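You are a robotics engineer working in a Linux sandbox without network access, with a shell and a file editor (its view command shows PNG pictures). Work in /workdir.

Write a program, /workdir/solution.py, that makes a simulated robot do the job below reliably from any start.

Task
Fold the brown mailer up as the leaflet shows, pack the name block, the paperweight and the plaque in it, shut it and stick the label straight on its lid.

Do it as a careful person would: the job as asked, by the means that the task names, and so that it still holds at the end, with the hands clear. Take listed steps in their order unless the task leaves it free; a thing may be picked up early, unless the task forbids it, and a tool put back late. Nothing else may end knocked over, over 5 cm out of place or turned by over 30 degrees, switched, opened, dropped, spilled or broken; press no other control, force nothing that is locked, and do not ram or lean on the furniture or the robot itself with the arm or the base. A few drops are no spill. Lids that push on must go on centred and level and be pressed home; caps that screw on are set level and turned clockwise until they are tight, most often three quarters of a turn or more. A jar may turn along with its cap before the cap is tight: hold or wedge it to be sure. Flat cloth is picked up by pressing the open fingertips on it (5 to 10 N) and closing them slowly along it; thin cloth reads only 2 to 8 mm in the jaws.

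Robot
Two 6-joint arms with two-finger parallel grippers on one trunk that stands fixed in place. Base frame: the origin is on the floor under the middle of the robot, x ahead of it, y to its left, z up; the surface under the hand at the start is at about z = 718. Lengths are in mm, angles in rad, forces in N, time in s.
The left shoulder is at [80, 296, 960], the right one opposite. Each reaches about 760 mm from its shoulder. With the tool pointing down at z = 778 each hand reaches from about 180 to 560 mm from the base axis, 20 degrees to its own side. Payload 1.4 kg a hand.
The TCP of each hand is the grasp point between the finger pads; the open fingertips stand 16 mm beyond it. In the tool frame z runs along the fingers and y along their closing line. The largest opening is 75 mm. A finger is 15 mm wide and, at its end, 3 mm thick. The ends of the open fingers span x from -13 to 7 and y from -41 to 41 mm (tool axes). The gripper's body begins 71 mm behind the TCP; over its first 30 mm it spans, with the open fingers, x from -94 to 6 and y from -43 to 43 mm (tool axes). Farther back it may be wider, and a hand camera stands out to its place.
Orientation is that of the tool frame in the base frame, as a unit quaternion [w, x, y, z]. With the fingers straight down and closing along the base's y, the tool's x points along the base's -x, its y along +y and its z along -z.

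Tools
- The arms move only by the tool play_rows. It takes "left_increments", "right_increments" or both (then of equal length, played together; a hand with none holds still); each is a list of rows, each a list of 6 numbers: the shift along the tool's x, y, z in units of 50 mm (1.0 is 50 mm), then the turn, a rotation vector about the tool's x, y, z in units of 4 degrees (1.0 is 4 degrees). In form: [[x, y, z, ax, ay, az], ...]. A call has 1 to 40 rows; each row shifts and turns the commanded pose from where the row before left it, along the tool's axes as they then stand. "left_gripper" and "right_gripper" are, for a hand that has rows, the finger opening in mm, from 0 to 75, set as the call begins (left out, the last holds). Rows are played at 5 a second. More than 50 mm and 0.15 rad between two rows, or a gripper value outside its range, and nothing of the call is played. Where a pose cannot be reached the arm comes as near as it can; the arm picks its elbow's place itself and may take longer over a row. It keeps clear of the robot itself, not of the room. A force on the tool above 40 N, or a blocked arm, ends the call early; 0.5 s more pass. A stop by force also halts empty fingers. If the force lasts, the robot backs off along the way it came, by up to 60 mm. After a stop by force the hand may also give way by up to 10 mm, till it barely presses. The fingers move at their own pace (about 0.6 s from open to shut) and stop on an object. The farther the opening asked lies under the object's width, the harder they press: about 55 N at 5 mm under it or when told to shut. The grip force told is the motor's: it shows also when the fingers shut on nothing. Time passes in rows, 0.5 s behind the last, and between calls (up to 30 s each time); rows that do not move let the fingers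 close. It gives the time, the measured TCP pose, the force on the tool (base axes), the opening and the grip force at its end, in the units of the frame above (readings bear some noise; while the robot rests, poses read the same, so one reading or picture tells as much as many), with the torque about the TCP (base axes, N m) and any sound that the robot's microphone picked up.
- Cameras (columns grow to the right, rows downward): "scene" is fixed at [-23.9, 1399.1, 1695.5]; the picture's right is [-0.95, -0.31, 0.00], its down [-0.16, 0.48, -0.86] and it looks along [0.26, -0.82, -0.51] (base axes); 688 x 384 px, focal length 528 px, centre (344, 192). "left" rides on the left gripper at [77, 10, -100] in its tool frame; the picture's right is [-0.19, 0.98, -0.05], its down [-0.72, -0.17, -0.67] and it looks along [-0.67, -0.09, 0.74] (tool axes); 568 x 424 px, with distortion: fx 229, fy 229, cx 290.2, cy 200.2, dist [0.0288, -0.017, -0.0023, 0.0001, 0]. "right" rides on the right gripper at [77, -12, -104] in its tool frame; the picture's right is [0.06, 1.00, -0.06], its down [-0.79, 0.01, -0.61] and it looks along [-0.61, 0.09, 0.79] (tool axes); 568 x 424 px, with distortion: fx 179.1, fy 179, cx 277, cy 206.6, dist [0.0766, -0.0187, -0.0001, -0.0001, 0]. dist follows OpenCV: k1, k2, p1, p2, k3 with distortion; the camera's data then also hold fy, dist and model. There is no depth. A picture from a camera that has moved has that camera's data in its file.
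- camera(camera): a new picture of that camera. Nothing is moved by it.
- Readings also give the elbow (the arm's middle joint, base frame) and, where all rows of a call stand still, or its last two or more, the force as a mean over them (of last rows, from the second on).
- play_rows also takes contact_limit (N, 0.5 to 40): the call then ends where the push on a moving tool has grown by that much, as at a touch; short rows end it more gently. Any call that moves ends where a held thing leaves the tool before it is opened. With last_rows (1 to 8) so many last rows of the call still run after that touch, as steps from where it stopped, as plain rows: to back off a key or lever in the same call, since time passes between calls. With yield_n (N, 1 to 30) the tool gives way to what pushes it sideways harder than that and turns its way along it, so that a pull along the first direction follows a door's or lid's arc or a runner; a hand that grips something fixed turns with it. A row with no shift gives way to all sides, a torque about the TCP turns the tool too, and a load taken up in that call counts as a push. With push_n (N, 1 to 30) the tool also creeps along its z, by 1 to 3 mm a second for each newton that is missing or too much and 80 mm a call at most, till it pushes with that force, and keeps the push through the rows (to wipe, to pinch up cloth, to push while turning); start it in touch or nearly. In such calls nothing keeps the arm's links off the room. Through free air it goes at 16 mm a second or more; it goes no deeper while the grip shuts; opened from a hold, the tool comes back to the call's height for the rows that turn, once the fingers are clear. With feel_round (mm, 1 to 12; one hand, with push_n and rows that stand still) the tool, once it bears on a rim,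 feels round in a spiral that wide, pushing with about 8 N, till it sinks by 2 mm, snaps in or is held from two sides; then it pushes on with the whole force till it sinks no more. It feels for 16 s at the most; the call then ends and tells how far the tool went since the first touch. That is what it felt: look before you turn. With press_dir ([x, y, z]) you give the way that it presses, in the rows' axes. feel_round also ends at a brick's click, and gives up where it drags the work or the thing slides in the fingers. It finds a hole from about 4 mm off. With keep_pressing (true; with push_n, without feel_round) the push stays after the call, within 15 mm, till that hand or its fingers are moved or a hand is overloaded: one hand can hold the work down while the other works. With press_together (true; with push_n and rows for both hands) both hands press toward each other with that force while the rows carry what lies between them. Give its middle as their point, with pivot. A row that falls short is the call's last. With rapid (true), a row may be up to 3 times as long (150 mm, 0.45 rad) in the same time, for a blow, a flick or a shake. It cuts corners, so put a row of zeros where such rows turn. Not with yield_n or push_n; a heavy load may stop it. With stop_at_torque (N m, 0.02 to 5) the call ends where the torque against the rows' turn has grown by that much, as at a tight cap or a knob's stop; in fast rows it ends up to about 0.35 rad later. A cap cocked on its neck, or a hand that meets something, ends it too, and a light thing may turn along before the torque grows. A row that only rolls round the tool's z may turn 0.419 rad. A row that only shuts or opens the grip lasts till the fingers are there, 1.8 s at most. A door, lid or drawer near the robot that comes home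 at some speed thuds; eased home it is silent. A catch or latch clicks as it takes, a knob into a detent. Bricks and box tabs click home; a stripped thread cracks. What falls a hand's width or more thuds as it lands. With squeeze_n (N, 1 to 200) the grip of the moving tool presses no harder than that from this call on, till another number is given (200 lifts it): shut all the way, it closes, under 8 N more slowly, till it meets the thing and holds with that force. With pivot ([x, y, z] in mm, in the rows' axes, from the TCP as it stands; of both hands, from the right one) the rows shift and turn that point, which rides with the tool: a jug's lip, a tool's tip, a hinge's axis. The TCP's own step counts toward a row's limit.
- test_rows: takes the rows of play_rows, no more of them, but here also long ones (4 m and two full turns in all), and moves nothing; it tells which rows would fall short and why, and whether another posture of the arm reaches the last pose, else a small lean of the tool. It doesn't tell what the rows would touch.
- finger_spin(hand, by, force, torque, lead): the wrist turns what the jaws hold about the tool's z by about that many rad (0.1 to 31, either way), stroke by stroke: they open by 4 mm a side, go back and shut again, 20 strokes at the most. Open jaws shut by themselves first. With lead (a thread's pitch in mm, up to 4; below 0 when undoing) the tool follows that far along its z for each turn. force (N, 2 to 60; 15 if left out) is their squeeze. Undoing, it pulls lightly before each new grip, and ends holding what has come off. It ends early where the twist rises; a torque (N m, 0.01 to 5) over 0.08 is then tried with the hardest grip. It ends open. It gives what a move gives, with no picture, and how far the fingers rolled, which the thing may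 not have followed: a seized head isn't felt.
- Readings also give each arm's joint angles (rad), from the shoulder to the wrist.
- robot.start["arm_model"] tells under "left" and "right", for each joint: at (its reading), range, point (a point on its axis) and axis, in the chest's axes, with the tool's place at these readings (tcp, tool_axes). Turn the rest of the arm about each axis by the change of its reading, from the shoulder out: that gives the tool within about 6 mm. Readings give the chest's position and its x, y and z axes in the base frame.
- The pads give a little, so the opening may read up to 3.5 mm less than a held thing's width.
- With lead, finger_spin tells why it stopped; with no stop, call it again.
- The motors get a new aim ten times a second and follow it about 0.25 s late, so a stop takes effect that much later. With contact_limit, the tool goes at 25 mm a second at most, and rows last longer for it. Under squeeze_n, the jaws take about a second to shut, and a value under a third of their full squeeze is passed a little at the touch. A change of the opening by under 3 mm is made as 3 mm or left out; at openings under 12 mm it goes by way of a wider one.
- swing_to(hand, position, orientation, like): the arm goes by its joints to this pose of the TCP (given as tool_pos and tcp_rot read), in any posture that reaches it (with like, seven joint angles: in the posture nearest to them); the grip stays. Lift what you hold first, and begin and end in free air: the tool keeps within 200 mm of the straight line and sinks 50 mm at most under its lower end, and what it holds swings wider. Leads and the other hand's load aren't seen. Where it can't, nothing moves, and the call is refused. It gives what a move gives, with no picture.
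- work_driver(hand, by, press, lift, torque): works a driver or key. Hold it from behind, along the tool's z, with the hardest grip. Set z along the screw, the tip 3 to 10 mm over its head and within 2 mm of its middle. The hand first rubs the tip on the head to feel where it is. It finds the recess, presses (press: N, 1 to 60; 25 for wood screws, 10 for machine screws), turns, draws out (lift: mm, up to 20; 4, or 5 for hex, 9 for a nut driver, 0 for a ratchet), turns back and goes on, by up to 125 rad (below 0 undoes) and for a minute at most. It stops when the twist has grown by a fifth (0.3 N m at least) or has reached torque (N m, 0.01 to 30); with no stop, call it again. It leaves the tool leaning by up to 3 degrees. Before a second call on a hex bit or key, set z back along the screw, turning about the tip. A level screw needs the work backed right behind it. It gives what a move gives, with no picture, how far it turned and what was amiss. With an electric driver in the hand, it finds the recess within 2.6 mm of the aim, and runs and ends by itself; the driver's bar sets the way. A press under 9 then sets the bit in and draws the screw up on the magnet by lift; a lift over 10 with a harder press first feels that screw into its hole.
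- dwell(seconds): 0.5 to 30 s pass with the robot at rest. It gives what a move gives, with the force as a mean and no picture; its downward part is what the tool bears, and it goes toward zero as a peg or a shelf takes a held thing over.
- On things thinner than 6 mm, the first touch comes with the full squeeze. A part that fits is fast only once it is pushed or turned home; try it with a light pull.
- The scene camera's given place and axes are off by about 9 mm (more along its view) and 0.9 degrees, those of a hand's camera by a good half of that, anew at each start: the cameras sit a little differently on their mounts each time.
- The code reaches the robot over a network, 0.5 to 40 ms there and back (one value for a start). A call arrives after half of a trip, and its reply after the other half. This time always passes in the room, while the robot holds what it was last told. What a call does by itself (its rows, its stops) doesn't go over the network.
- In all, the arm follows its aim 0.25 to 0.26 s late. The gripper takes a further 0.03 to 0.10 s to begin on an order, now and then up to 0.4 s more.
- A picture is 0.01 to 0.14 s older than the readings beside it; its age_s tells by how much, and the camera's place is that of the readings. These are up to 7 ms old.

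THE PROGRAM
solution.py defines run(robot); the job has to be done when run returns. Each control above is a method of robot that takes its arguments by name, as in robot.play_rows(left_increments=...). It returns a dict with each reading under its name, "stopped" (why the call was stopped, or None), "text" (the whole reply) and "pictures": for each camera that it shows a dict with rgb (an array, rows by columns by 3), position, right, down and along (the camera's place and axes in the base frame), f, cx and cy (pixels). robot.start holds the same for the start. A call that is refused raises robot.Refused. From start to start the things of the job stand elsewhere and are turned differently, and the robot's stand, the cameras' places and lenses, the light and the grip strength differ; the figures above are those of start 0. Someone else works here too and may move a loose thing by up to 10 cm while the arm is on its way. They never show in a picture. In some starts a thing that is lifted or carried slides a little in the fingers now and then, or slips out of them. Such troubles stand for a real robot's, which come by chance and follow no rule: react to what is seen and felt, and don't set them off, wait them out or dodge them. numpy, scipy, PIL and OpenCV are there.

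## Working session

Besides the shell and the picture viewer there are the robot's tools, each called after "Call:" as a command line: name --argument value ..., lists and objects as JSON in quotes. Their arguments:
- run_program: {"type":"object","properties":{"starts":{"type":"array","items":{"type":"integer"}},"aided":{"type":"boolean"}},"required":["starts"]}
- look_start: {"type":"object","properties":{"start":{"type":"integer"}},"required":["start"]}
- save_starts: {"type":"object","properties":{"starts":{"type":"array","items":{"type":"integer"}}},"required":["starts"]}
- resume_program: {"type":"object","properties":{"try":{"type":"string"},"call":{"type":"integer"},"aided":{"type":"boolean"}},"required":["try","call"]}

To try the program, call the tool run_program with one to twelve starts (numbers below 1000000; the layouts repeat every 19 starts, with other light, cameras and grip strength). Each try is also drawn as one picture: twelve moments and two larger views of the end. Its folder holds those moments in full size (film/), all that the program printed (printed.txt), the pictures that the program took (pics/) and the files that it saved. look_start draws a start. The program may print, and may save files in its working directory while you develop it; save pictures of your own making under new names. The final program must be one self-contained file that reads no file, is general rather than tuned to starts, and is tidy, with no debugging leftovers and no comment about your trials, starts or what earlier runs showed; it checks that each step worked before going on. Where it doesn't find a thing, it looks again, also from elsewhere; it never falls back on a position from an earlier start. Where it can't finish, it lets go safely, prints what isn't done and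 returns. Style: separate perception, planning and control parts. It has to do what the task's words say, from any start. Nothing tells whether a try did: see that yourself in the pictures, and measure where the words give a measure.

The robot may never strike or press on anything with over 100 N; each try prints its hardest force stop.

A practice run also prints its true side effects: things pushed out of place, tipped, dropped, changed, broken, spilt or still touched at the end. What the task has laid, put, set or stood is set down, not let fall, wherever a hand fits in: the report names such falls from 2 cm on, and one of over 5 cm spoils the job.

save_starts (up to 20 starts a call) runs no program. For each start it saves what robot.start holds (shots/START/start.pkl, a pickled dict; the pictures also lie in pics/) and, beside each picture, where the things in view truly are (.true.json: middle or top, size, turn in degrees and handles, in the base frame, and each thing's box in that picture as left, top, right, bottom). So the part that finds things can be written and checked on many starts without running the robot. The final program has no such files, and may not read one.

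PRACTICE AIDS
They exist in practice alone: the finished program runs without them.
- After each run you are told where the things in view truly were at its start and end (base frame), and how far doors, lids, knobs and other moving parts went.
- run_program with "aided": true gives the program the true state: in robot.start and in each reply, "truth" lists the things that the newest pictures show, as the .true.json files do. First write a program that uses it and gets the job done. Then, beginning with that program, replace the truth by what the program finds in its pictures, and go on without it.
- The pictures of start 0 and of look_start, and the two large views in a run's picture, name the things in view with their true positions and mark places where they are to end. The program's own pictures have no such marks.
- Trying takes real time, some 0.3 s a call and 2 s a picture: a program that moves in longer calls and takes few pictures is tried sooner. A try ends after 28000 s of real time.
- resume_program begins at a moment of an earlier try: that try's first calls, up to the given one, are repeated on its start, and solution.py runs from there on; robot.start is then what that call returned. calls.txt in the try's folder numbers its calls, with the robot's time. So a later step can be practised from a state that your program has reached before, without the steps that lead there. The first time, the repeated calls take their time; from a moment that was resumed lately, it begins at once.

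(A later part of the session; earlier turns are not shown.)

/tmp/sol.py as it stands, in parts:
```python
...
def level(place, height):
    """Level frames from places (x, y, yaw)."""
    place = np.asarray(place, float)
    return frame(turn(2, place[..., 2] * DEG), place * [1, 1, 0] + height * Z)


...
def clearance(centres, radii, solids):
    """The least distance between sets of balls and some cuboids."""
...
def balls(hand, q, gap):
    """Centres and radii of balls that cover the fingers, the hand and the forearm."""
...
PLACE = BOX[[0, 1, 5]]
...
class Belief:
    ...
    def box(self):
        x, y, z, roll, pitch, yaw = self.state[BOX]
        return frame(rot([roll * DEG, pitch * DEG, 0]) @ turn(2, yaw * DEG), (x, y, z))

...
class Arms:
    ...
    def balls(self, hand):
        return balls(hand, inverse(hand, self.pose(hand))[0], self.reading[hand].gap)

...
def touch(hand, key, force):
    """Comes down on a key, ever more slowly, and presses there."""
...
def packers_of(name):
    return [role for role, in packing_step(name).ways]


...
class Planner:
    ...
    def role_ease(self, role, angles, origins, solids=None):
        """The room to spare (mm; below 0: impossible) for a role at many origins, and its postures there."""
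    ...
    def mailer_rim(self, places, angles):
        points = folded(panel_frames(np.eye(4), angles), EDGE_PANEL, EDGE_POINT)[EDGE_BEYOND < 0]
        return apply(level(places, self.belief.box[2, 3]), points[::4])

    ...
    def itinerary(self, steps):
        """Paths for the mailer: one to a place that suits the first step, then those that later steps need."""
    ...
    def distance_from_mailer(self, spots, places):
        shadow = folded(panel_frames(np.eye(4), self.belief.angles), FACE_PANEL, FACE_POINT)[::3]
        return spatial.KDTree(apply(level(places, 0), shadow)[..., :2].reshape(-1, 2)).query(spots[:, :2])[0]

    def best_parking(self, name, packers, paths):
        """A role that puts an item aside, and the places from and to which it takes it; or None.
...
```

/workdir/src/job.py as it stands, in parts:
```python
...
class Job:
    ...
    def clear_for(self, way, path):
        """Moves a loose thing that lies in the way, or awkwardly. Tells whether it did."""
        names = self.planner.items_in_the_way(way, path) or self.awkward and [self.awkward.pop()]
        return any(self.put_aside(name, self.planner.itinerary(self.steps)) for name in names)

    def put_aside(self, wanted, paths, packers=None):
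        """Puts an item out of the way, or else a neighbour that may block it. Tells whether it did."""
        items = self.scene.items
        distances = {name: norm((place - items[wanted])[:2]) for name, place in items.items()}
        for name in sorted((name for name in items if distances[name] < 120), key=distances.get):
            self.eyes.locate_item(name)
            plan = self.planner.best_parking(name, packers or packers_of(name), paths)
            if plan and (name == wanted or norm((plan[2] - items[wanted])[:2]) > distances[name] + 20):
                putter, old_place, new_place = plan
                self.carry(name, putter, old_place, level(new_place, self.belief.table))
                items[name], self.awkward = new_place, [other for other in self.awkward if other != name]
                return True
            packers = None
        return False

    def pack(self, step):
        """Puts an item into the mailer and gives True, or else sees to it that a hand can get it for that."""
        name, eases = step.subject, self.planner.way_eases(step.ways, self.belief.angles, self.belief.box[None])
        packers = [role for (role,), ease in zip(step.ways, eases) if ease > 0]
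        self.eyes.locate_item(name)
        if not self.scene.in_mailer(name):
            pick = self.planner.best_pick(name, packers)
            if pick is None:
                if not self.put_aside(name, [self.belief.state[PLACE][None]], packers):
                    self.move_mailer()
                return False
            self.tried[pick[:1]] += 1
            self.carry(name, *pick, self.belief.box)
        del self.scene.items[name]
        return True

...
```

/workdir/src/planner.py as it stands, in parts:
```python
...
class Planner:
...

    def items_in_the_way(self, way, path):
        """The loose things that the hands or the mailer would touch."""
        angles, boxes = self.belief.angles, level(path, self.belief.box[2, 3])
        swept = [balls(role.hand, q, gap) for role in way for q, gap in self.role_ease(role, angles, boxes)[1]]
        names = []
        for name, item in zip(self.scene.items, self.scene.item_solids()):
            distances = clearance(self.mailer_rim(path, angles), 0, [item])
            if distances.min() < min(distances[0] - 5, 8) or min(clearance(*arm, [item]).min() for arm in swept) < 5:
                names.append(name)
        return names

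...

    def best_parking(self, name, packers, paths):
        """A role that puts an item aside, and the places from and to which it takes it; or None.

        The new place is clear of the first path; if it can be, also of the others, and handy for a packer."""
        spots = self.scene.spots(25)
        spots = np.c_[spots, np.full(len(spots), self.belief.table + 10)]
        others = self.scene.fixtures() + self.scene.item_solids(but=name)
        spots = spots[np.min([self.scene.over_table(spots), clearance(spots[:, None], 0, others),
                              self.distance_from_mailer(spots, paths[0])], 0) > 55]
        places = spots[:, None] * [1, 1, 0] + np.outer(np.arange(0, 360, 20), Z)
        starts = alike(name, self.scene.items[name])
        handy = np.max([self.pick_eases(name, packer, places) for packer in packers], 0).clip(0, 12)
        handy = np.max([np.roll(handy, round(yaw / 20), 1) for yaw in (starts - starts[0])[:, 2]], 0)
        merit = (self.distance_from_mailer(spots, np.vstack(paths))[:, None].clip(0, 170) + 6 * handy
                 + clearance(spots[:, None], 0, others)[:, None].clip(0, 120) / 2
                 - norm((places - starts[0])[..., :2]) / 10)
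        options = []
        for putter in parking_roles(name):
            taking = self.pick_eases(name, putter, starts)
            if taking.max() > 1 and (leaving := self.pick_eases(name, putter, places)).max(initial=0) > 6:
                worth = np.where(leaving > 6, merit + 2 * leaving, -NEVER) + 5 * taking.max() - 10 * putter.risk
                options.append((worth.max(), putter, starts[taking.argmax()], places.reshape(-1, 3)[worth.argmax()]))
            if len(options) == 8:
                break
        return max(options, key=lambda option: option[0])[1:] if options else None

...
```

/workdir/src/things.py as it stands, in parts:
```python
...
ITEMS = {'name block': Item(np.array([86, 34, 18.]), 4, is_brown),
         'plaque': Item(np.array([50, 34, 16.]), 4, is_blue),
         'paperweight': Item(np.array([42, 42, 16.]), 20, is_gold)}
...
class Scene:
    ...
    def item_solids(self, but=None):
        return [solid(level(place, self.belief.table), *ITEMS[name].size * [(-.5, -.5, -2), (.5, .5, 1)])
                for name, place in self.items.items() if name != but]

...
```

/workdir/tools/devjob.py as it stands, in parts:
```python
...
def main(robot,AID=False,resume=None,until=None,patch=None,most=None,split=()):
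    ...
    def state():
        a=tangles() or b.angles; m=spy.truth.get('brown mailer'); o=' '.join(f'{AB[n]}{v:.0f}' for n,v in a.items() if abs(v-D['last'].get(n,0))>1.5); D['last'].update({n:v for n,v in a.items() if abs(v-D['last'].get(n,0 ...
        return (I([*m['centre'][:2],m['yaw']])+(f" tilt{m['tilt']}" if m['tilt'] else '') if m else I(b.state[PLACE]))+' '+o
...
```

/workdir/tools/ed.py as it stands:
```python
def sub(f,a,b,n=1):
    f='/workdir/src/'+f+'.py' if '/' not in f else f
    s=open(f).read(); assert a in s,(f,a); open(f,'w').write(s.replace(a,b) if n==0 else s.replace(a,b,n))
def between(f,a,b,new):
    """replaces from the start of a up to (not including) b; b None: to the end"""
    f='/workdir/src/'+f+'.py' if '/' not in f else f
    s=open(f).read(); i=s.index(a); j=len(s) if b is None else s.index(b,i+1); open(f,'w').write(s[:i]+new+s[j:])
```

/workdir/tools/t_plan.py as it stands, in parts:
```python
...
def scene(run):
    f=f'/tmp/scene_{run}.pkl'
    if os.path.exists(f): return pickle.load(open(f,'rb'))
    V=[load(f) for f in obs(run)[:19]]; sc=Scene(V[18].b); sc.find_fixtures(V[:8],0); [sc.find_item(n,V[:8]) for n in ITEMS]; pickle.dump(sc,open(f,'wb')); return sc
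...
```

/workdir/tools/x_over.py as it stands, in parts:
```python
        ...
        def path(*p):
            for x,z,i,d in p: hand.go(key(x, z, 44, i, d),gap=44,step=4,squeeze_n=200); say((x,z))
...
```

```bash
cd /workdir && cat tools/full.py tools/devjob.py tools/t_plan.py tools/s.sh; sed -n 420,460p runs/138_start313/calls.txt | tr '\n' ';'
```

```text
import sys; sys.path.insert(0,'/workdir/tools')
from devjob import main
def run(robot): main(robot,most=3)
"""development only: runs the job with logging; AID replaces the inspection's result by the truth"""
import sys; sys.path.insert(0,'/workdir/tools')
from harness import *
from job import *
import traceback
I=lambda p:str(np.round(p).astype(int).tolist()).replace(' ','')
AB={n:''.join(w[0] for w in n.split()) for n in HINGES}
def true_frame(t): return level([*t['centre'][:2],t['yaw']],t['centre'][2])
def main(robot,AID=False,resume=None,until=None,patch=None,most=None,split=()):
    spy=Spy(robot); job=Job(spy); b=spy.belief=job.belief; eyes,arms,sc=job.eyes,job.arms,job.scene; D={'G':np.eye(4),'last':{}}; t0=time.time(); out=[]
    def tangles(): return {n:spy.truth[n]['now'] for n in HINGES if n in spy.truth}
    def tbox(): return D['G']@true_frame(spy.truth['brown mailer'])
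    def err():
        if 'brown mailer' not in spy.truth: return ''
        e=place_of(inv(tbox())@b.box); a=tangles()
        return f"err{I(np.r_[e,b.box[2,3]-tbox()[2,3]])} "+' '.join(f'{AB[n]}{b.angles[n]-a[n]:+.0f}' for n in a if abs(b.angles[n]-a[n])>(9 if n[-3:] in('top','ner') else 5))
    def state():
        a=tangles() or b.angles; m=spy.truth.get('brown mailer'); o=' '.join(f'{AB[n]}{v:.0f}' for n,v in a.items() if abs(v-D['last'].get(n,0))>1.5); D['last'].update({n:v for n,v in a.items() if abs(v-D['last'].get(n,0))>1.5})
        return (I([*m['centre'][:2],m['yaw']])+(f" tilt{m['tilt']}" if m['tilt'] else '') if m else I(b.state[PLACE]))+' '+o
    def wrapm(obj,name,pre=None,post=None):
        f=getattr(obj,name)
        def g(*a,**k):
            if pre: pre(*a,**k)
            try: r=f(*a,**k)
            except Setback as e:
                if not hasattr(e,'seen'): e.seen=1; spy.log('!!',spy.n,str(e)[:60],'@',' '.join(f'{x.name}:{x.lineno}' for x in traceback.extract_tb(e.__traceback__)[1:] if x.name not in('g','act','go','play'))); out.append(f'!{spy.n} {str(e)[:40]}')
                raise
            if post: post(r,*a,**k)
            return r
        setattr(obj,name,g)
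    def tag(t): return lambda *a,**k: setattr(spy,'tag',t+' '+job.steps[0].name)
    def truth_in():
        T=tbox(); b.reset(PLACE,place_of(T),(1.5,1.5,.5))
        for n,v in tangles().items(): b.reset([FOLDS[HINGES.index(n)]],v,1 if abs(v)>1 else .1)
    def inspected(r,*a,**k):
        e='' if AID else err()
        if AID: truth_in()
        spy.log('  =',spy.n,f"t{spy.r['clock']:.0f}",state(),e)
    def surveyed(r):
        if 'brown mailer' in spy.truth: D['G']=b.box@inv(true_frame(spy.truth['brown mailer']))
        spy.log('survey',spy.n,state(),I(b.state[PLACE]),'feeder',I(sc.feeder),*[n[:3]+I(p)+ierr(n) for n,p in sc.items.items()])
    def ierr(n):
        if n not in spy.truth: return ''
        e=sc.items[n]-place_of(D['G']@true_frame(spy.truth[n])); e[2]=wrap(e[2],180)*(n!='paperweight'); return 'e'+I(e)
    def inbox(n):
        if n not in spy.truth: return ''
        T=inv(true_frame(spy.truth['brown mailer']))@true_frame(spy.truth[n]); return f"{n[:3]}{I(np.r_[T[:3,3],place_of(T)[2],spy.truth[n]['tilt']])}"
    def save(step):
        if D.get('step')==step.name: return
        D['step']=step.name
        pickle.dump((b.state,b.covariance,{k:v for k,v in vars(sc).items() if k!='belief'},{k:getattr(arms,k) for k in('command','goal','lag')},len(job.steps),D,spy.truth,spy.n),open(f'at{spy.n}.pkl','wb'))
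        spy.log('STEP',23-len(job.steps),step.name,'@',spy.n); out.append(f'{23-len(job.steps)}')
        if until and until in step.name: raise KeyboardInterrupt
    def desc(way): return ' + '.join(f"{r.hand[0]}{r.mirror:+d} {r.action.__name__}{[a for a in r.arguments if np.isscalar(a)]} r{r.risk}" for r in way)
    wrapm(eyes,'inspect',tag('inspect'),inspected); wrapm(eyes,'survey',tag('survey'),surveyed)
    wrapm(eyes,'glance',tag('glance'),lambda r,h:spy.log('   glance',spy.n,h[0],err()))
    os.makedirs('meant',exist_ok=True); wrapm(b,'track_mailer',lambda v,m,d:pickle.dump(m,open('meant/%04d.pkl'%spy.n,'wb')),lambda r,v,m,d:r or spy.log('!!',spy.n,'lost',d,len(v)))
    wrapm(eyes,'locate_item',tag('item')); wrapm(eyes,'locate_label',tag('label'))
    wrapm(eyes,'spot_item',None,lambda r,n,*a:spy.log('   spot',spy.n,n,r is not None,I(sc.items[n]),ierr(n)))
    wrapm(job,'work_at',save); wrapm(job,'advance'); wrapm(job,'fold',lambda w:(spy.log('  fold',spy.n,desc(w)),out.append('.')))
    wrapm(eyes,'spot_label',None,lambda r,h,T,a:spy.log('   label',spy.n,r is not None and I(np.r_[place_of(inv(T)@r),r[2,3]-T[2,3]])))
    wrapm(job,'stick_label',lambda w:spy.log('  label',spy.n,desc(w)))
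    wrapm(job,'carry',lambda n,p,pl,d:spy.log('  carry',spy.n,n,p.hand[0],I(pl),'>',I(place_of(d))),lambda r,n,*a:spy.log('   put',spy.n,inbox(n)))
    wrapm(job.planner,'best_handle',None,lambda r,p,t,b:(spy.log('  move',spy.n,desc([r[1]]),I(r[1].arguments[0]),I(r[2][-1]),f'{len(r[2])}/{len(p)}'),out.append('m')))
    def after(name,kw):
        m=spy.truth.get('brown mailer'); M=inv(tbox()) if m else inv(b.box); a=tangles(); o=''
        for h in HANDS:
            if h+'_increments' in kw:
                r=Reading(spy.r,h); tip=apply(M@b.tool(r),fingertip()); o+=f" {h[0]}{I(tip)} d{I(tip-apply(M@arms.goal[h].pose,fingertip()))} F{I(M[:3,:3]@r.force)} g{r.gap:.0f}"+(f"/{spy.r[h+'_gripper_force']:.0f}" if abs(spy.r[h+'_gripper_force'])>1.5 and r.gap>.8 else '')
        cur={**a,**({'x':m['centre'][0],'y':m['centre'][1],'yaw':m['yaw'],'tilt':m['tilt']} if m else {})}; L=D.setdefault('fine',{})
        ch={n:v for n,v in cur.items() if abs(v-L.get(n,0))>1.5}; L.update(ch)
        print(spy.n,name[:2],o,*[f'{AB.get(n,n)}{v:.0f}' for n,v in ch.items()],file=fine,flush=True)
    fine=open('fine.txt','w'); spy.after=after
    if most:
        import job as J; J.MOST_TRIES=most
    play0=arms.play
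    def play(stops,step=25,hold=0,**o):
        names=[f.name for f in traceback.extract_stack()]
        if not any(n in split for n in names[-3:]): return play0(stops,step,hold,**o)
        k=max(1,len(stops)//4)
        for i in range(0,len(stops),k): play0(stops[i:i+k],step,hold*(i+k>=len(stops)),**o)
    arms.play=play
    if patch: patch(job,spy,locals())
    try:
        if resume:
            st,cov,scv,av,n,D0,tr,spy.n=pickle.load(open('/workdir/runs/'+resume+'.pkl','rb')); b.state,b.covariance=st,cov; vars(sc).update(scv); vars(arms).update(av); D.update(D0); D['step']=None; spy.truth={**tr,**spy.truth}
            job.peelings=job.planner.peelings(); job.steps=job_steps(job.peelings)[-n-(int(resume[:3])<108):]
            job.go_through_steps()
        else: job.do()
        job.steps=[Step('end',*[0]*4)]; out.append('DONE')
    except Setback as e: out.append(f'STOP {e}')
    except KeyboardInterrupt: pass
    except Exception: spy.log(traceback.format_exc()); out.append('CRASH '+traceback.format_exc()[-300:])
    for h in HANDS:
        with suppress(Setback): arms.park(h)
    D['last']={}; end=' '.join([state(),*map(inbox,[*ITEMS,'label'])]); spy.log('END',' '.join(out),end,f"n{spy.n} sim{spy.r['clock']:.0f} real{time.time()-t0:.0f}")
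import sys,os; sys.path.insert(0,'/workdir/tools')
from viz import *
from planner import *
def scene(run):
    f=f'/tmp/scene_{run}.pkl'
    if os.path.exists(f): return pickle.load(open(f,'rb'))
    V=[load(f) for f in obs(run)[:19]]; sc=Scene(V[18].b); sc.find_fixtures(V[:8],0); [sc.find_item(n,V[:8]) for n in ITEMS]; pickle.dump(sc,open(f,'wb')); return sc
PX=lambda p:np.c_[(700-p[:,1])/3.5,(900-p[:,0])/3.5].astype(np.int32)
def poly(im,S,c):
    for T,h in S: cv2.polylines(im,[cv2.convexHull(PX(apply(T,grid(*[(-1,1)]*3).reshape(-1,3)*h)))],True,c)
def base(sc):
    im=np.full((240,400,3),255,np.uint8); cv2.polylines(im,[PX(sc.table)],True,(0,0,0)); poly(im,sc.fixtures()+sc.item_solids(),(90,90,90)); return im
I=lambda p:np.round(p).astype(int).tolist()
if __name__=='__main__':
  ims=[]
  for run in ((SURVEYS+['082_start46'])[int(sys.argv[1])::2] if len(sys.argv[1])==1 else [r for r in SURVEYS if r[-2:] in sys.argv[1:]]):
    sc=scene(run); b=sc.belief; P=Planner(sc); pe=P.peelings(); S=job_steps(pe); im=base(sc); t=time.time(); o=run[4:]+f' peel{len(pe)}'; cols=iter([(255,0,0),(0,160,0),(0,0,255),(200,0,200)]*5)
    def dots(c):
        for p in PX(apply(b.box,folded(panel_frames(np.eye(4),b.angles),EDGE_PANEL,EDGE_POINT)[EDGE_BEYOND<0])): im[p[1]:p[1]+1,p[0]:p[0]+1]=c
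    def park(n,later,paths):
        global o
        pk=P.best_parking(n,later,paths or [b.state[PLACE][None]])
        if pk is None:
            o+=f' ({n[:3]} blocked)'
            for m in sorted(sc.items,key=lambda m:norm((sc.items[m]-sc.items[n])[:2]))[1:]:
                k=P.best_parking(m,opts(packing_step(m).ways),paths or [b.state[PLACE][None]])
                if k: sc.items[m]=k[2]
                pk=P.best_parking(n,later,paths or [b.state[PLACE][None]])
                if pk: break
            else: raise Setback('unreachable')
        sc.items[n]=pk[2]; o+=f' {n[:2]}'; poly(im,sc.item_solids(),(0,200,200))
    opts=lambda ways:[r for r, in ways]
    dots((200,150,0))
    try:
      for i,s in enumerate(S):
        for k in range(5):
            w=P.best_way(s.ways,Counter())
            if w: break
            paths=P.itinerary(S[i:]); nn,h,part=P.best_handle(paths[0],Counter(),{}); h=handles(b.angles)[nn]
            for n in P.items_in_the_way([h.role],part): park(n,opts(packing_step(n).ways),paths)
            o+=f' |{i}:{I(part[-1])}'; b.state[PLACE]=part[-1]; dots(next(cols))
        if s.subject in ITEMS:
            e=P.way_eases(s.ways,b.angles,b.box[None])[:,0]; op=opts([w for w,x in zip(s.ways,e) if x>0])
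            if not P.best_pick(s.subject,op): o+=' re'; park(s.subject,op,[]); assert P.best_pick(s.subject,op)
            del sc.items[s.subject]
        else:
            for n in P.items_in_the_way(w,b.state[PLACE][None]): o+=f' s{i}'; park(n,opts(packing_step(n).ways),P.itinerary(S[i:]))
        if s.subject=='label': o+=f' L{w[1].arguments}'
        for n,a in s.result.items(): b.state[FOLDS[HINGES.index(n)]]=a
    except Setback as e: o+=' !!'+str(e)
    print(o.replace(', ',','),round(time.time()-t),flush=True); ims.append(im)
  pickle.dump(ims,open(f'/tmp/ims{sys.argv[1]}.pkl','wb'))
def why(P,role,ang,place,h=None,solids=None):
    o=level(place,P.belief.box[2,3] if h is None else h); out=[]
    for key,gap in rehearse(role,ang):
        T,f=placed(key,o,role.mirror); q,m=inverse(role.hand,T); c,r=balls(role.hand,q,gap); d=clearance(c[:,None],r[:,None],solids or P.scene.fixtures())
        j=np.minimum(q-LIMITS[0],LIMITS[1]-q)
        if m<.1 or d.min()<12: out.append(f'{I(apply(key.pose,fingertip()))} m{m:.2f} j{j.argmin() if j.min()<=m else "S"} c{d.min():.0f} b{d.argmin()}')
    return out
def at_step(f):
    st,cov,scv,av,n,D0,tr,k=pickle.load(open('/workdir/runs/'+f+'.pkl','rb')); b=Belief(); b.state,b.covariance=st,cov; sc=Scene(b); vars(sc).update(scv); return Planner(sc)
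for r in runs/$1_start*; do echo "== $r"; grep -E "^!!|^>" $r/log.txt | grep -vE "click|leant|limit at 4[01] N|held thing left the tool;" | cut -c1-130; tail -1 $r/log.txt | sed -E 's/ \. / /g; s/!([0-9]+) [a-z][^0-9!]*/!/g; s/(DONE|STOP[^[]*) \[.* (nam\[)/\1 \2/' | cut -c1-300; done
420 1047.2 s swing_to;421 1070.7 s play_rows;422 1074.9 s play_rows;423 1074.9 s camera;424 1078.8 s play_rows;425 1080.1 s play_rows;426 1080.1 s camera;427 1082.3 s play_rows;428 1082.3 s camera;429 1085.9 s play_rows;430 1086.9 s play_rows;431 1087.8 s play_rows;432 1089.9 s play_rows;433 1091.1 s play_rows;434 1091.8 s play_rows;435 1092.5 s play_rows;436 1094.9 s play_rows;437 1095.8 s play_rows;438 1096.5 s play_rows;439 1098.0 s play_rows;440 1099.0 s play_rows;441 1099.7 s play_rows;442 1101.2 s play_rows;443 1102.0 s swing_to;444 1102.7 s swing_to;445 1106.6 s play_rows;446 1106.6 s camera;447 1110.0 s play_rows;448 1110.0 s camera;449 1116.0 s play_rows;450 1121.5 s play_rows;451 1121.5 s camera;452 1125.0 s play_rows;453 1125.0 s camera;454 1127.2 s swing_to;455 1127.9 s swing_to;456 1150.2 s play_rows;457 1154.3 s play_rows;458 1154.3 s camera;459 1158.0 s play_rows;460 1159.4 s play_rows;
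```

```bash
cd /workdir && python - <<'E'
import cv2,numpy as np
ns=['437_left','440_left','442_left','460_left','473_left','476_left','478_left','497_left','869_left','872_left','874_left','892_left']
ims=[]
for n in ns:
    im=cv2.imread(f'runs/138_start313/pics/{n}.png')[::-1,::-1].copy(); im=cv2.resize(im,None,fx=.65,fy=.65); cv2.putText(im,n,(3,18),0,.6,(0,0,255),2); ims.append(im)
cv2.imwrite('v/b.png',np.vstack([np.hstack(ims[i:i+4]) for i in range(0,12,4)]))
E
```

```text
(no output)
```

View /workdir/v/b.png

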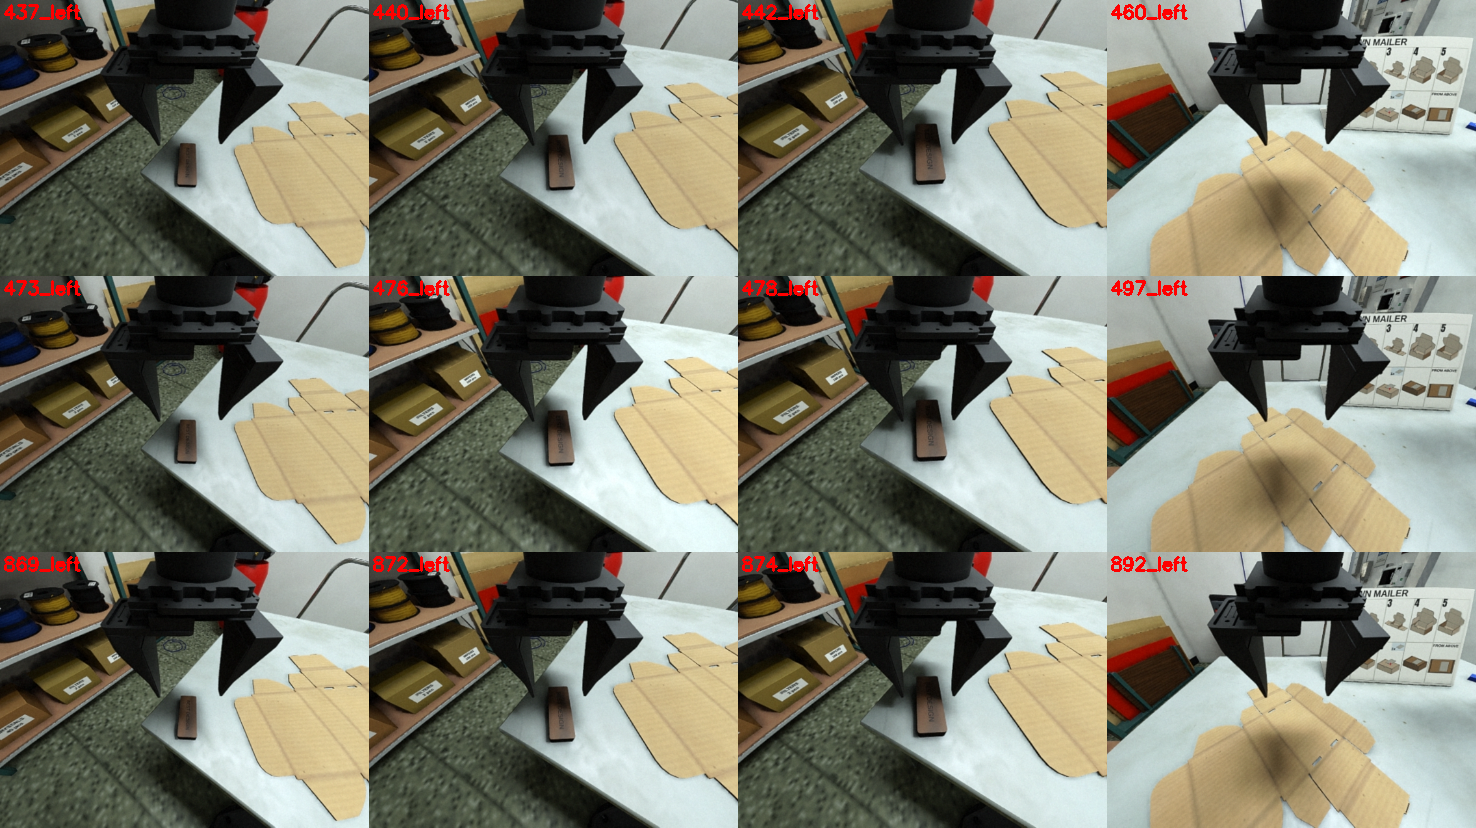

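```bash
cd /workdir && cat src/geometry.py | sed -n 60,132p && sed -n 60,97p src/arm.py && sed -n 1,253p src/things.py
```

```text
def rotvec(R):
    return Rotation.from_matrix(R).as_rotvec()


def axes(z, x):
    """The rotation with this z axis and its x axis as near to x as may be."""
    y = unit(np.cross(z, x))
    return np.column_stack([np.cross(y, unit(z)), y, unit(z)])


def frame(R, p=(0, 0, 0)):
    T = np.zeros(np.broadcast_shapes(np.shape(R)[:-2], np.shape(p)[:-1]) + (4, 4))
    T[..., :3, :3], T[..., :3, 3], T[..., 3, 3] = R, p, 1
    return T


def shift(x, y, z):
    return frame(np.eye(3), (x, y, z))


def level(place, height):
    """Level frames from places (x, y, yaw)."""
    place = np.asarray(place, float)
    return frame(turn(2, place[..., 2] * DEG), place * [1, 1, 0] + height * Z)


def place_of(T):
    return np.array([T[0, 3], T[1, 3], np.arctan2(T[1, 0], T[0, 0]) / DEG])


def about(point, axis, degrees):
    R = rot(unit(axis) * degrees * DEG)
    return frame(R, point - R @ point)


def inv(T):
    return frame(T[:3, :3].T, -T[:3, :3].T @ T[:3, 3])


def apply(T, points):
    """Points in one frame, or a list of points in each of many frames."""
    origin = T[:3, 3] if T.ndim == 2 else T[..., None, :3, 3]
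    return np.asarray(points, float) @ np.swapaxes(T[..., :3, :3], -1, -2) + origin


def nudged(T, twist):
    return frame(rot(twist[3:]) @ T[:3, :3], T[:3, 3] + twist[:3])


def blend(A, B, share):
    return nudged(A, share * np.r_[B[:3, 3] - A[:3, 3], rotvec(B[:3, :3] @ A[:3, :3].T)])


def solid(T, low, high):
    """A cuboid, as the frame of its middle and its half sizes."""
    return T @ shift(*np.add(low, high) / 2), np.subtract(high, low) / 2


def clearance(centres, radii, solids):
    """The least distance between sets of balls and some cuboids."""
    least = np.full(centres.shape[:-2], 1e3)
    for T, half in solids:
        out = abs((centres - T[:3, 3]) @ T[:3, :3]) - half
        least = np.minimum(least, (norm(np.maximum(out, 0)) + np.minimum(out.max(-1), 0) - radii).min(-1))
    return least


def apart(first, second):
    """The least distance between two sets of balls."""
    (a, a_radii), (b, b_radii) = first, second
    square = dot(a, a)[..., :, None] + dot(b, b)[..., None, :] - 2 * a @ np.swapaxes(b, -1, -2)
    return (np.sqrt(np.maximum(square, 0)) - a_radii[:, None] - b_radii).min((-1, -2))
    stretch = (out ** 2 + up ** 2 - UPPER_ARM ** 2 - FOREARM ** 2) / (2 * UPPER_ARM * FOREARM)
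    bend = np.arccos(np.clip(stretch, -1, 1))
    rise = np.arctan2(out, up) - np.arctan2(FOREARM * np.sin(bend), UPPER_ARM + FOREARM * np.cos(bend))
    q = np.stack([azimuth, rise, bend + CRANK, pitch - rise - bend - CRANK,
                  -np.arcsin(np.clip(R[..., 1, 2], -1, 1)), np.arctan2(R[..., 1, 0], R[..., 1, 1])], -1)
    return q, np.minimum(np.minimum(q - LIMITS[0], LIMITS[1] - q).min(-1), .94 - stretch)


def loaded(hand, q, force):
    """The joint angles to ask for, so that the soft arm rests at q and its fingertips exert the force."""
    T, places, joint_axes = forward(hand, q)
    tip = T[..., :3, :3] @ fingertip() + T[..., :3, 3]
    return q + dot(np.cross(joint_axes, tip[..., None, :] - places), force[..., None, :]) / JOINT_STIFFNESS


def balls(hand, q, gap):
    """Centres and radii of balls that cover the fingers, the hand and the forearm."""
    T, places, joint_axes = forward(hand, q)
    finger = FINGER_BALLS + [0, gap / 2, 0, 0]
    tool = np.vstack([finger, finger * [1, -1, 1, 1], HAND_BALLS])
    elbow, knuckle, wrist = (places[..., i, :] for i in (2, 3, 4))
    arm = [wrist - 66 * joint_axes[..., 4, :], (wrist + knuckle) / 2 - 34 * joint_axes[..., 4, :]]
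    arm += [knuckle + share * (elbow - knuckle) for share in (0, .25, .5, .75, 1)]
    return (np.concatenate([apply(T, tool[:, :3]), np.stack(arm, -2)], -2),
            np.r_[tool[:, 3], 37, 28, 48, 36, 36, 45, 55])


class Reading:
    """What the motors of one arm tell."""

    def __init__(self, reply, hand):
        w, *xyz = reply[hand + '_tcp_rot']
        self.hand = hand
        self.pose = frame(Rotation.from_quat([*xyz, w]).as_matrix(), reply[hand + '_tool_pos'])
        self.joints = inverse(hand, self.pose)[0]
        self.gap = reply[hand + '_finger_gap']
        self.gripping = self.gap > 1 and reply[hand + '_gripper_force'] > 15
        self.force = np.array(reply[hand + '_ft_force'])
from belief import *

# ======================================================================================================
# Perception: the table, the leaflet, the label feeder and the things to be packed
# ======================================================================================================


def is_plain(tone):
    return (abs(warmth(tone)) < .25) & (tone[..., 1] > -.8)


def is_bright(tone):
    return (warmth(tone) < .35) & (tone[..., 1] > -.45)


def shade(tone):
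    """How much darker each pixel is than its brightest surroundings."""
    return ndimage.black_tophat(tone[..., 2], 45)


def is_paper(tone):
    return (shade(tone) < .25) & (tone[..., 1] > -.7)


def is_drawing(tone):
    return (shade(tone) > .45) & (warmth(tone) > .2) & (tone[..., 2] + shade(tone) > -.7) & (tone[..., 0] > -2)


def is_slate(tone):
    return (abs(warmth(tone) + .25) < .3) & (abs(tone[..., 1] + 1.6) < 1)


def is_blue(tone):
    return warmth(tone) < -.6


def is_gold(tone):
    return (tone[..., 1] - tone[..., 2] > .62) & (tone[..., 0] > tone[..., 1]) | (tone[..., 0] > .3)


def is_brown(tone):
    red, green, blue = np.moveaxis(tone, -1, 0)
    return (red - blue > .2) & (red - green > .7 * (green - blue)) & (green < -.7) & (red > -3.1)


def corners(size, count=4):
    """The outline of a rectangle, or of a circle."""
    if count == 4:
        return np.array([(1, 1, 0), (-1, 1, 0), (-1, -1, 0), (1, -1, 0)]) * size / 2
    return np.array([heading(azimuth) for azimuth in np.arange(count) * 360 / count]) * size / 2


def rim(outline, step):
    """Points along an outline, and their outward normals."""
    samples = [(a + share * (b - a), np.cross(unit(b - a), Z)) for a, b in zip(outline, np.roll(outline, -1, 0))
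               for share in np.linspace(0, 1, int(norm(b - a) / step) + 3)[1:-1]]
    return tuple(map(np.array, zip(*samples)))


Item = namedtuple('Item', 'size corner_count colour')
ITEMS = {'name block': Item(np.array([86, 34, 18.]), 4, is_brown),
         'plaque': Item(np.array([50, 34, 16.]), 4, is_blue),
         'paperweight': Item(np.array([42, 42, 16.]), 20, is_gold)}
LABEL_SIZE, FEEDER_HEIGHT = np.array([60, 80, 0.]), 75
FEEDER_PATTERN = [(is_bright, grid([-20, 20], [-2, 14, 30], [FEEDER_HEIGHT])),
                  (is_slate, grid([-46, 46], [0, 25, 50], [FEEDER_HEIGHT])),
                  (is_slate, grid([-46, 0, 46], [58, 88], [FEEDER_HEIGHT])),
                  (is_plain, grid([-40, 0, 40], [120], [FEEDER_HEIGHT]))]
LEAFLET_FACE = frame(turn(0, 55 * DEG), (0, 0, 132))
LEAFLET_PATTERN = [(colour, apply(LEAFLET_FACE, grid(np.arange(-2, 3) * 81, [height], [2])))
                   for colour, height in ((is_paper, -142), (is_drawing, -93), (is_paper, -14), (is_drawing, 40))]


def item_pattern(item):
    def is_ground(tone):
        return (is_plain(tone + 1.3) | is_card(tone)) & ~item.colour(tone)

    inner, _ = rim(corners(item.size - 14, item.corner_count), 20)
    outer, _ = rim(corners(item.size + 24, item.corner_count), 30)
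    return [(item.colour, inner + item.size[2] * np.array([[Z], [Z / 3]])), (is_ground, outer + item.size[2] * Z / 2)]


def seek(belief, views, pattern, spots, yaws, step):
    """The place on the table where a pattern of coloured points shows best, and how well."""
    sights, panels = [], panel_frames(belief.box, belief.angles)
    for view in views:
        free = 1 - silhouette(view, belief.camera(view), panels, np.flatnonzero(panels[:, 2, 2] < .9))
        sights.append((view, belief.camera(view), [
            cv2.GaussianBlur((colour(view.tone) * free).astype(np.float32), (0, 0), 1.2) for colour, _ in pattern]))

    def score(places):
        total, frames = np.zeros(len(places)), level(places, belief.table)
        for view, camera, maps in sights:
            shares = np.ones(len(places))
            for shown, (_, points) in zip(maps, pattern):
                live = shares > 0
                if live.any():
                    pixels = view.project(camera, apply(frames[live], points.reshape(-1, 3)))
                    shares[live] *= sample(shown, pixels).mean(1)
                    shares[shares < .1] = 0
            total += shares
        return total

    places = (np.c_[spots.reshape(-1, 2), np.zeros(spots.size // 2)][:, None] + np.outer(yaws, Z)).reshape(-1, 3)
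    scores = np.concatenate([score(some) for some in np.array_split(places, len(places) // 20000 + 1)])
    steps = np.linspace(-1, 1, 7)
    places = (places[scores.argsort()[-12:], None] + grid(step * steps, step * steps, 9 * steps).reshape(-1, 3))
    scores = score(places.reshape(-1, 3))
    return places.reshape(-1, 3)[scores.argmax()], scores.max()


def find_table(belief, views):
    """The corners of the plain surface round the mailer, as far as the pictures agree on it."""
    cells = grid(np.arange(-100, 900, 8), np.arange(-800, 800, 8), [belief.table])[:, :, 0]

    def round_mailer(mask):
        parts = ndimage.label(ndimage.binary_opening(mask, iterations=3))[0]
        near = np.bincount(parts[(parts > 0) & (norm(cells - belief.box[:3, 3]) < 350)], minlength=parts.max() + 1)
        return near[parts] > 100

    votes = np.zeros(cells.shape[:2])
    for view in views:
        pixels = view.project(belief.camera(view), cells)
        plain = round_mailer(sample(is_plain(view.tone - .1).astype(np.float32), pixels) > .9)
        votes += np.where(plain, 1, -.25 * view.contains(pixels))
    return cv2.convexHull(cells[round_mailer(votes > .3), :2].astype(np.float32))[:, 0]


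def fit_rim(view, camera, T, points, normals, suits, spread, reaches=(10, 5, 3)):
    """Moves a frame till a rim in it lies on edges whose two tones suit. Gives it and the share that does."""
    twist, spread = np.zeros(6), spread * TWIST_UNITS
    for reach in reaches:
        pixels, ahead, beyond = (view.project(camera, apply(nudged(T, twist * spread), points + offset))
                                 for offset in (0, np.cross(Z, normals), normals))
        across = square_to(ahead - pixels, beyond - pixels)
        offsets, misfit, near, far = find_edges(view, pixels, across, np.zeros(len(points)), reach, 3)
        offset, found = best_edges(offsets, misfit, suits(near, far) & view.contains(pixels)[:, None])

        def errors(trial):
            moved = view.project(camera, apply(nudged(T, trial * spread), points))
            return (dot(moved - pixels, across) - offset)[found]

        twist = optimize.least_squares(lambda trial: np.r_[np.tanh(errors(trial) * 2 / reach) * reach, trial],
                                       twist).x
    return nudged(T, twist * spread), (abs(errors(twist)) < 1.3).sum() / len(points)


def measure_item(belief, view, item, places):
    """An item's frame from its silhouette in a near picture, and the share of that which was found."""
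    def suits(near, far):
        coloured = item.colour(near) & ~item.colour(far) & (far[..., 1] > -2.3)
        return (coloured | (near[..., 1] < far[..., 1] - .3)) & (norm(near - far) > .45)

    camera, (points, normals) = belief.camera(view), rim(corners(item.size, item.corner_count), 5)
    fits = []
    for T, height in product(level(places, belief.table), (0, -6, 6)):
        ray = T[:3, 3] - camera[:3, 3]
        T = shift(*ray * height / ray[2]) @ T
        silhouette = points + np.outer(dot(apply(inv(T), camera[:3, 3]) - points, normals) < 0, item.size * Z)
        T, share = fit_rim(view, camera, T, silhouette, normals, suits, (10, 10, 4, .5, .5, 20))
        probes = view.project(camera, apply(T, [points + item.size * Z - 3 * normals, silhouette + 4 * normals]))
        colour = item.colour(sample(view.tone, probes)).mean(1) @ [1, -1]
        fits.append((level(place_of(T), T[2, 3]), (share + colour) / 2 - ((T[2, 3] - belief.table) / 40) ** 2))
    return max(fits, key=lambda fit: fit[1])


def measure_label(belief, view, T):
    """The label's frame from its edges, and the share of them that was found."""
    def suits(near, far):
        return (abs(warmth(near)) < .3) & (near[..., 2] > far[..., 2] + .3)

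    camera, edges = belief.camera(view), rim(corners(LABEL_SIZE), 4)
    return max((fit_rim(view, camera, T @ shift(x, y, 0), *edges, suits, (10, 10, 4, 1, 1, 10))
                for x, y in product((0, -8, 8), (0, -8, 8, -16, 16))), key=lambda fit: fit[1])


class Scene:
    """What is known of the things round the mailer."""

    def __init__(self, belief):
        self.belief = belief
        self.table = self.leaflet = self.feeder = None
        self.items, self.held, self.intent = {}, None, {}

    @property
    def label_frame(self):
        return level(self.feeder, self.belief.table + FEEDER_HEIGHT)

    def over_table(self, points):
        """How far points lie inside the table's edge."""
        sides = unit(np.roll(self.table, -1, 0) - self.table)
        inward = sides[:, ::-1] * [-1, 1]
        return (points[..., :2] @ inward.T - dot(self.table, inward)).min(-1)

    def fixtures(self, with_feeder=True):
        solids = list(TRUNK)
        if self.leaflet is not None:
            face = level(self.leaflet, self.belief.table) @ LEAFLET_FACE
            solids.append(solid(face, (-225, -170, -150), (225, 170, 10)))
        if self.feeder is not None and with_feeder:
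            foot = level(self.feeder, self.belief.table)
            solids += [solid(foot, (-64, -20, -50), (64, 106, FEEDER_HEIGHT)),
                       solid(foot, (-34, -44, FEEDER_HEIGHT - 10), (34, 0, FEEDER_HEIGHT))]
        return solids

    def item_solids(self, but=None):
        return [solid(level(place, self.belief.table), *ITEMS[name].size * [(-.5, -.5, -2), (.5, .5, 1)])
                for name, place in self.items.items() if name != but]

    def in_mailer(self, name):
        return panel_at(*place_of(inv(self.belief.box) @ level(self.items[name], 0))[:2]) == 0

    def meant_shape(self):
        """The mailer's shape if the last action, whose outcome is not yet seen, did as it was meant to."""
        return np.r_[self.intent.get('place', self.belief.shape[:3]),
                     [self.intent.get(name, angle) for name, angle in self.belief.angles.items()]]

    def obstacles(self):
        if self.table is None:
            return TRUNK + [solid(np.eye(4), (-900, -900, 0), (900, 900, self.belief.table + 90))]
        solids = [solid(np.eye(4), (-900, -900, 0), (900, 900, self.belief.table))]
        for shape in np.linspace(self.belief.shape, self.meant_shape(), 3 if self.intent else 1):
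            solids += panel_solids(level(shape[:3], self.belief.box[2, 3]), folds_of(shape))
        return solids + self.fixtures() + self.item_solids(but=self.held)

    def spots(self, step):
        spots = grid(np.arange(0, 900, step), np.arange(-750, 750, step)).reshape(-1, 2)
        return spots[self.over_table(spots) > -120]

    def find_fixtures(self, views, enough):
        self.table = find_table(self.belief, views)
        leaflet, shown = seek(self.belief, views, LEAFLET_PATTERN, self.spots(20), np.arange(-160, -19, 10), 20)
        self.leaflet = leaflet if shown > enough else None
        return self.find_feeder(views, 1.5 * enough) and self.leaflet is not None

    def find_feeder(self, views, enough):
        place, shown = seek(self.belief, views, FEEDER_PATTERN, self.spots(12), np.arange(-180, 180, 15), 12)
        if shown > enough:
            self.feeder = place
        return shown > enough

    def find_item(self, name, views, spots=None):
        item, spots = ITEMS[name], self.spots(8) if spots is None else spots.reshape(-1, 2)
        if self.leaflet is not None:
            x, y = ((spots - self.leaflet[:2]) @ turn(2, self.leaflet[2] * DEG)[:2, :2]).T
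            spots = spots[(y < -100) | (abs(x) > 300 + .7 * y)]
        if not len(spots):
            return False
        place, shown = seek(self.belief, views, item_pattern(item), spots,
                            np.arange(0, 720 / item.corner_count, 15), 8)
        if shown > .3:
            self.items[name] = place
        return shown > .3
```

```bash
cd /workdir && export OMP_NUM_THREADS=1 && python - <<'E'
import sys; sys.path.insert(0,'tools')
from ed import *
between_=None
sub('planner','''    def items_in_the_way(self, way, path):
        """The loose things that the hands or the mailer would touch."""
        angles, boxes = self.belief.angles, level(path, self.belief.box[2, 3])
        swept = [balls(role.hand, q, gap) for role in way for q, gap in self.role_ease(role, angles, boxes)[1]]
        names = []
        for name, item in zip(self.scene.items, self.scene.item_solids()):
            distances = clearance(self.mailer_rim(path, angles), 0, [item])
''','''    def sweep(self, way, path):
        """The balls that cover the arms in the postures of a way, at all places of a path."""
        angles, boxes = self.belief.angles, level(path, self.belief.box[2, 3])
        return [balls(role.hand, q, gap) for role in way for q, gap in self.role_ease(role, angles, boxes)[1]]

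    def items_in_the_way(self, swept, path):
        """The loose things that the arms or the mailer would touch."""
        names = []
        for name, item in zip(self.scene.items, self.scene.item_solids()):
            distances = clearance(self.mailer_rim(path, self.belief.angles), 0, [item])
''')
sub('planner','''    def best_parking(self, name, packers, paths):
        """A role that puts an item aside, and the places from and to which it takes it; or None.

        The new place is clear of the first path; if it can be, also of the others, and handy for a packer."""
''','''    def best_parking(self, name, packers, paths, swept):
        """A role that puts an item aside, and the places from and to which it takes it; or None.

        The new place is clear of the arms and of the first path; if it can be, also of the other paths, and handy
        for a packer."""
''')
sub('planner','''self.distance_from_mailer(spots, paths[0])], 0) > 55]
''','''self.distance_from_mailer(spots, paths[0])], 0) > 55]
        site = np.eye(4), ITEMS[name].size[[0, 0, 2]] / 2
        for centres, radii in swept:
            spots = spots[clearance(centres - spots[:, None, None], radii, [site]).min(-1) > 12]
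''')
sub('job','''        names = self.planner.items_in_the_way(way, path) or self.awkward and [self.awkward.pop()]
        return any(self.put_aside(name, self.planner.itinerary(self.steps)) for name in names)

    def put_aside(self, wanted, paths, packers=None):''','''        swept = self.planner.sweep(way, path)
        names = self.planner.items_in_the_way(swept, path) or self.awkward and [self.awkward.pop()]
        return any(self.put_aside(name, self.planner.itinerary(self.steps), swept) for name in names)

    def put_aside(self, wanted, paths, swept=(), packers=None):''')
sub('job','packers or packers_of(name), paths)','packers or packers_of(name), paths, swept)')
sub('job','[self.belief.state[PLACE][None]], packers):','[self.belief.state[PLACE][None]], packers=packers):')
E
cp tools/full.py solution.py; cat > solution.py <<'E'
import sys; sys.path.insert(0,'/workdir/tools')
from devjob import main
def run(robot): main(robot,most=3,until='right front ear')
E
```

```text
(no output)
```

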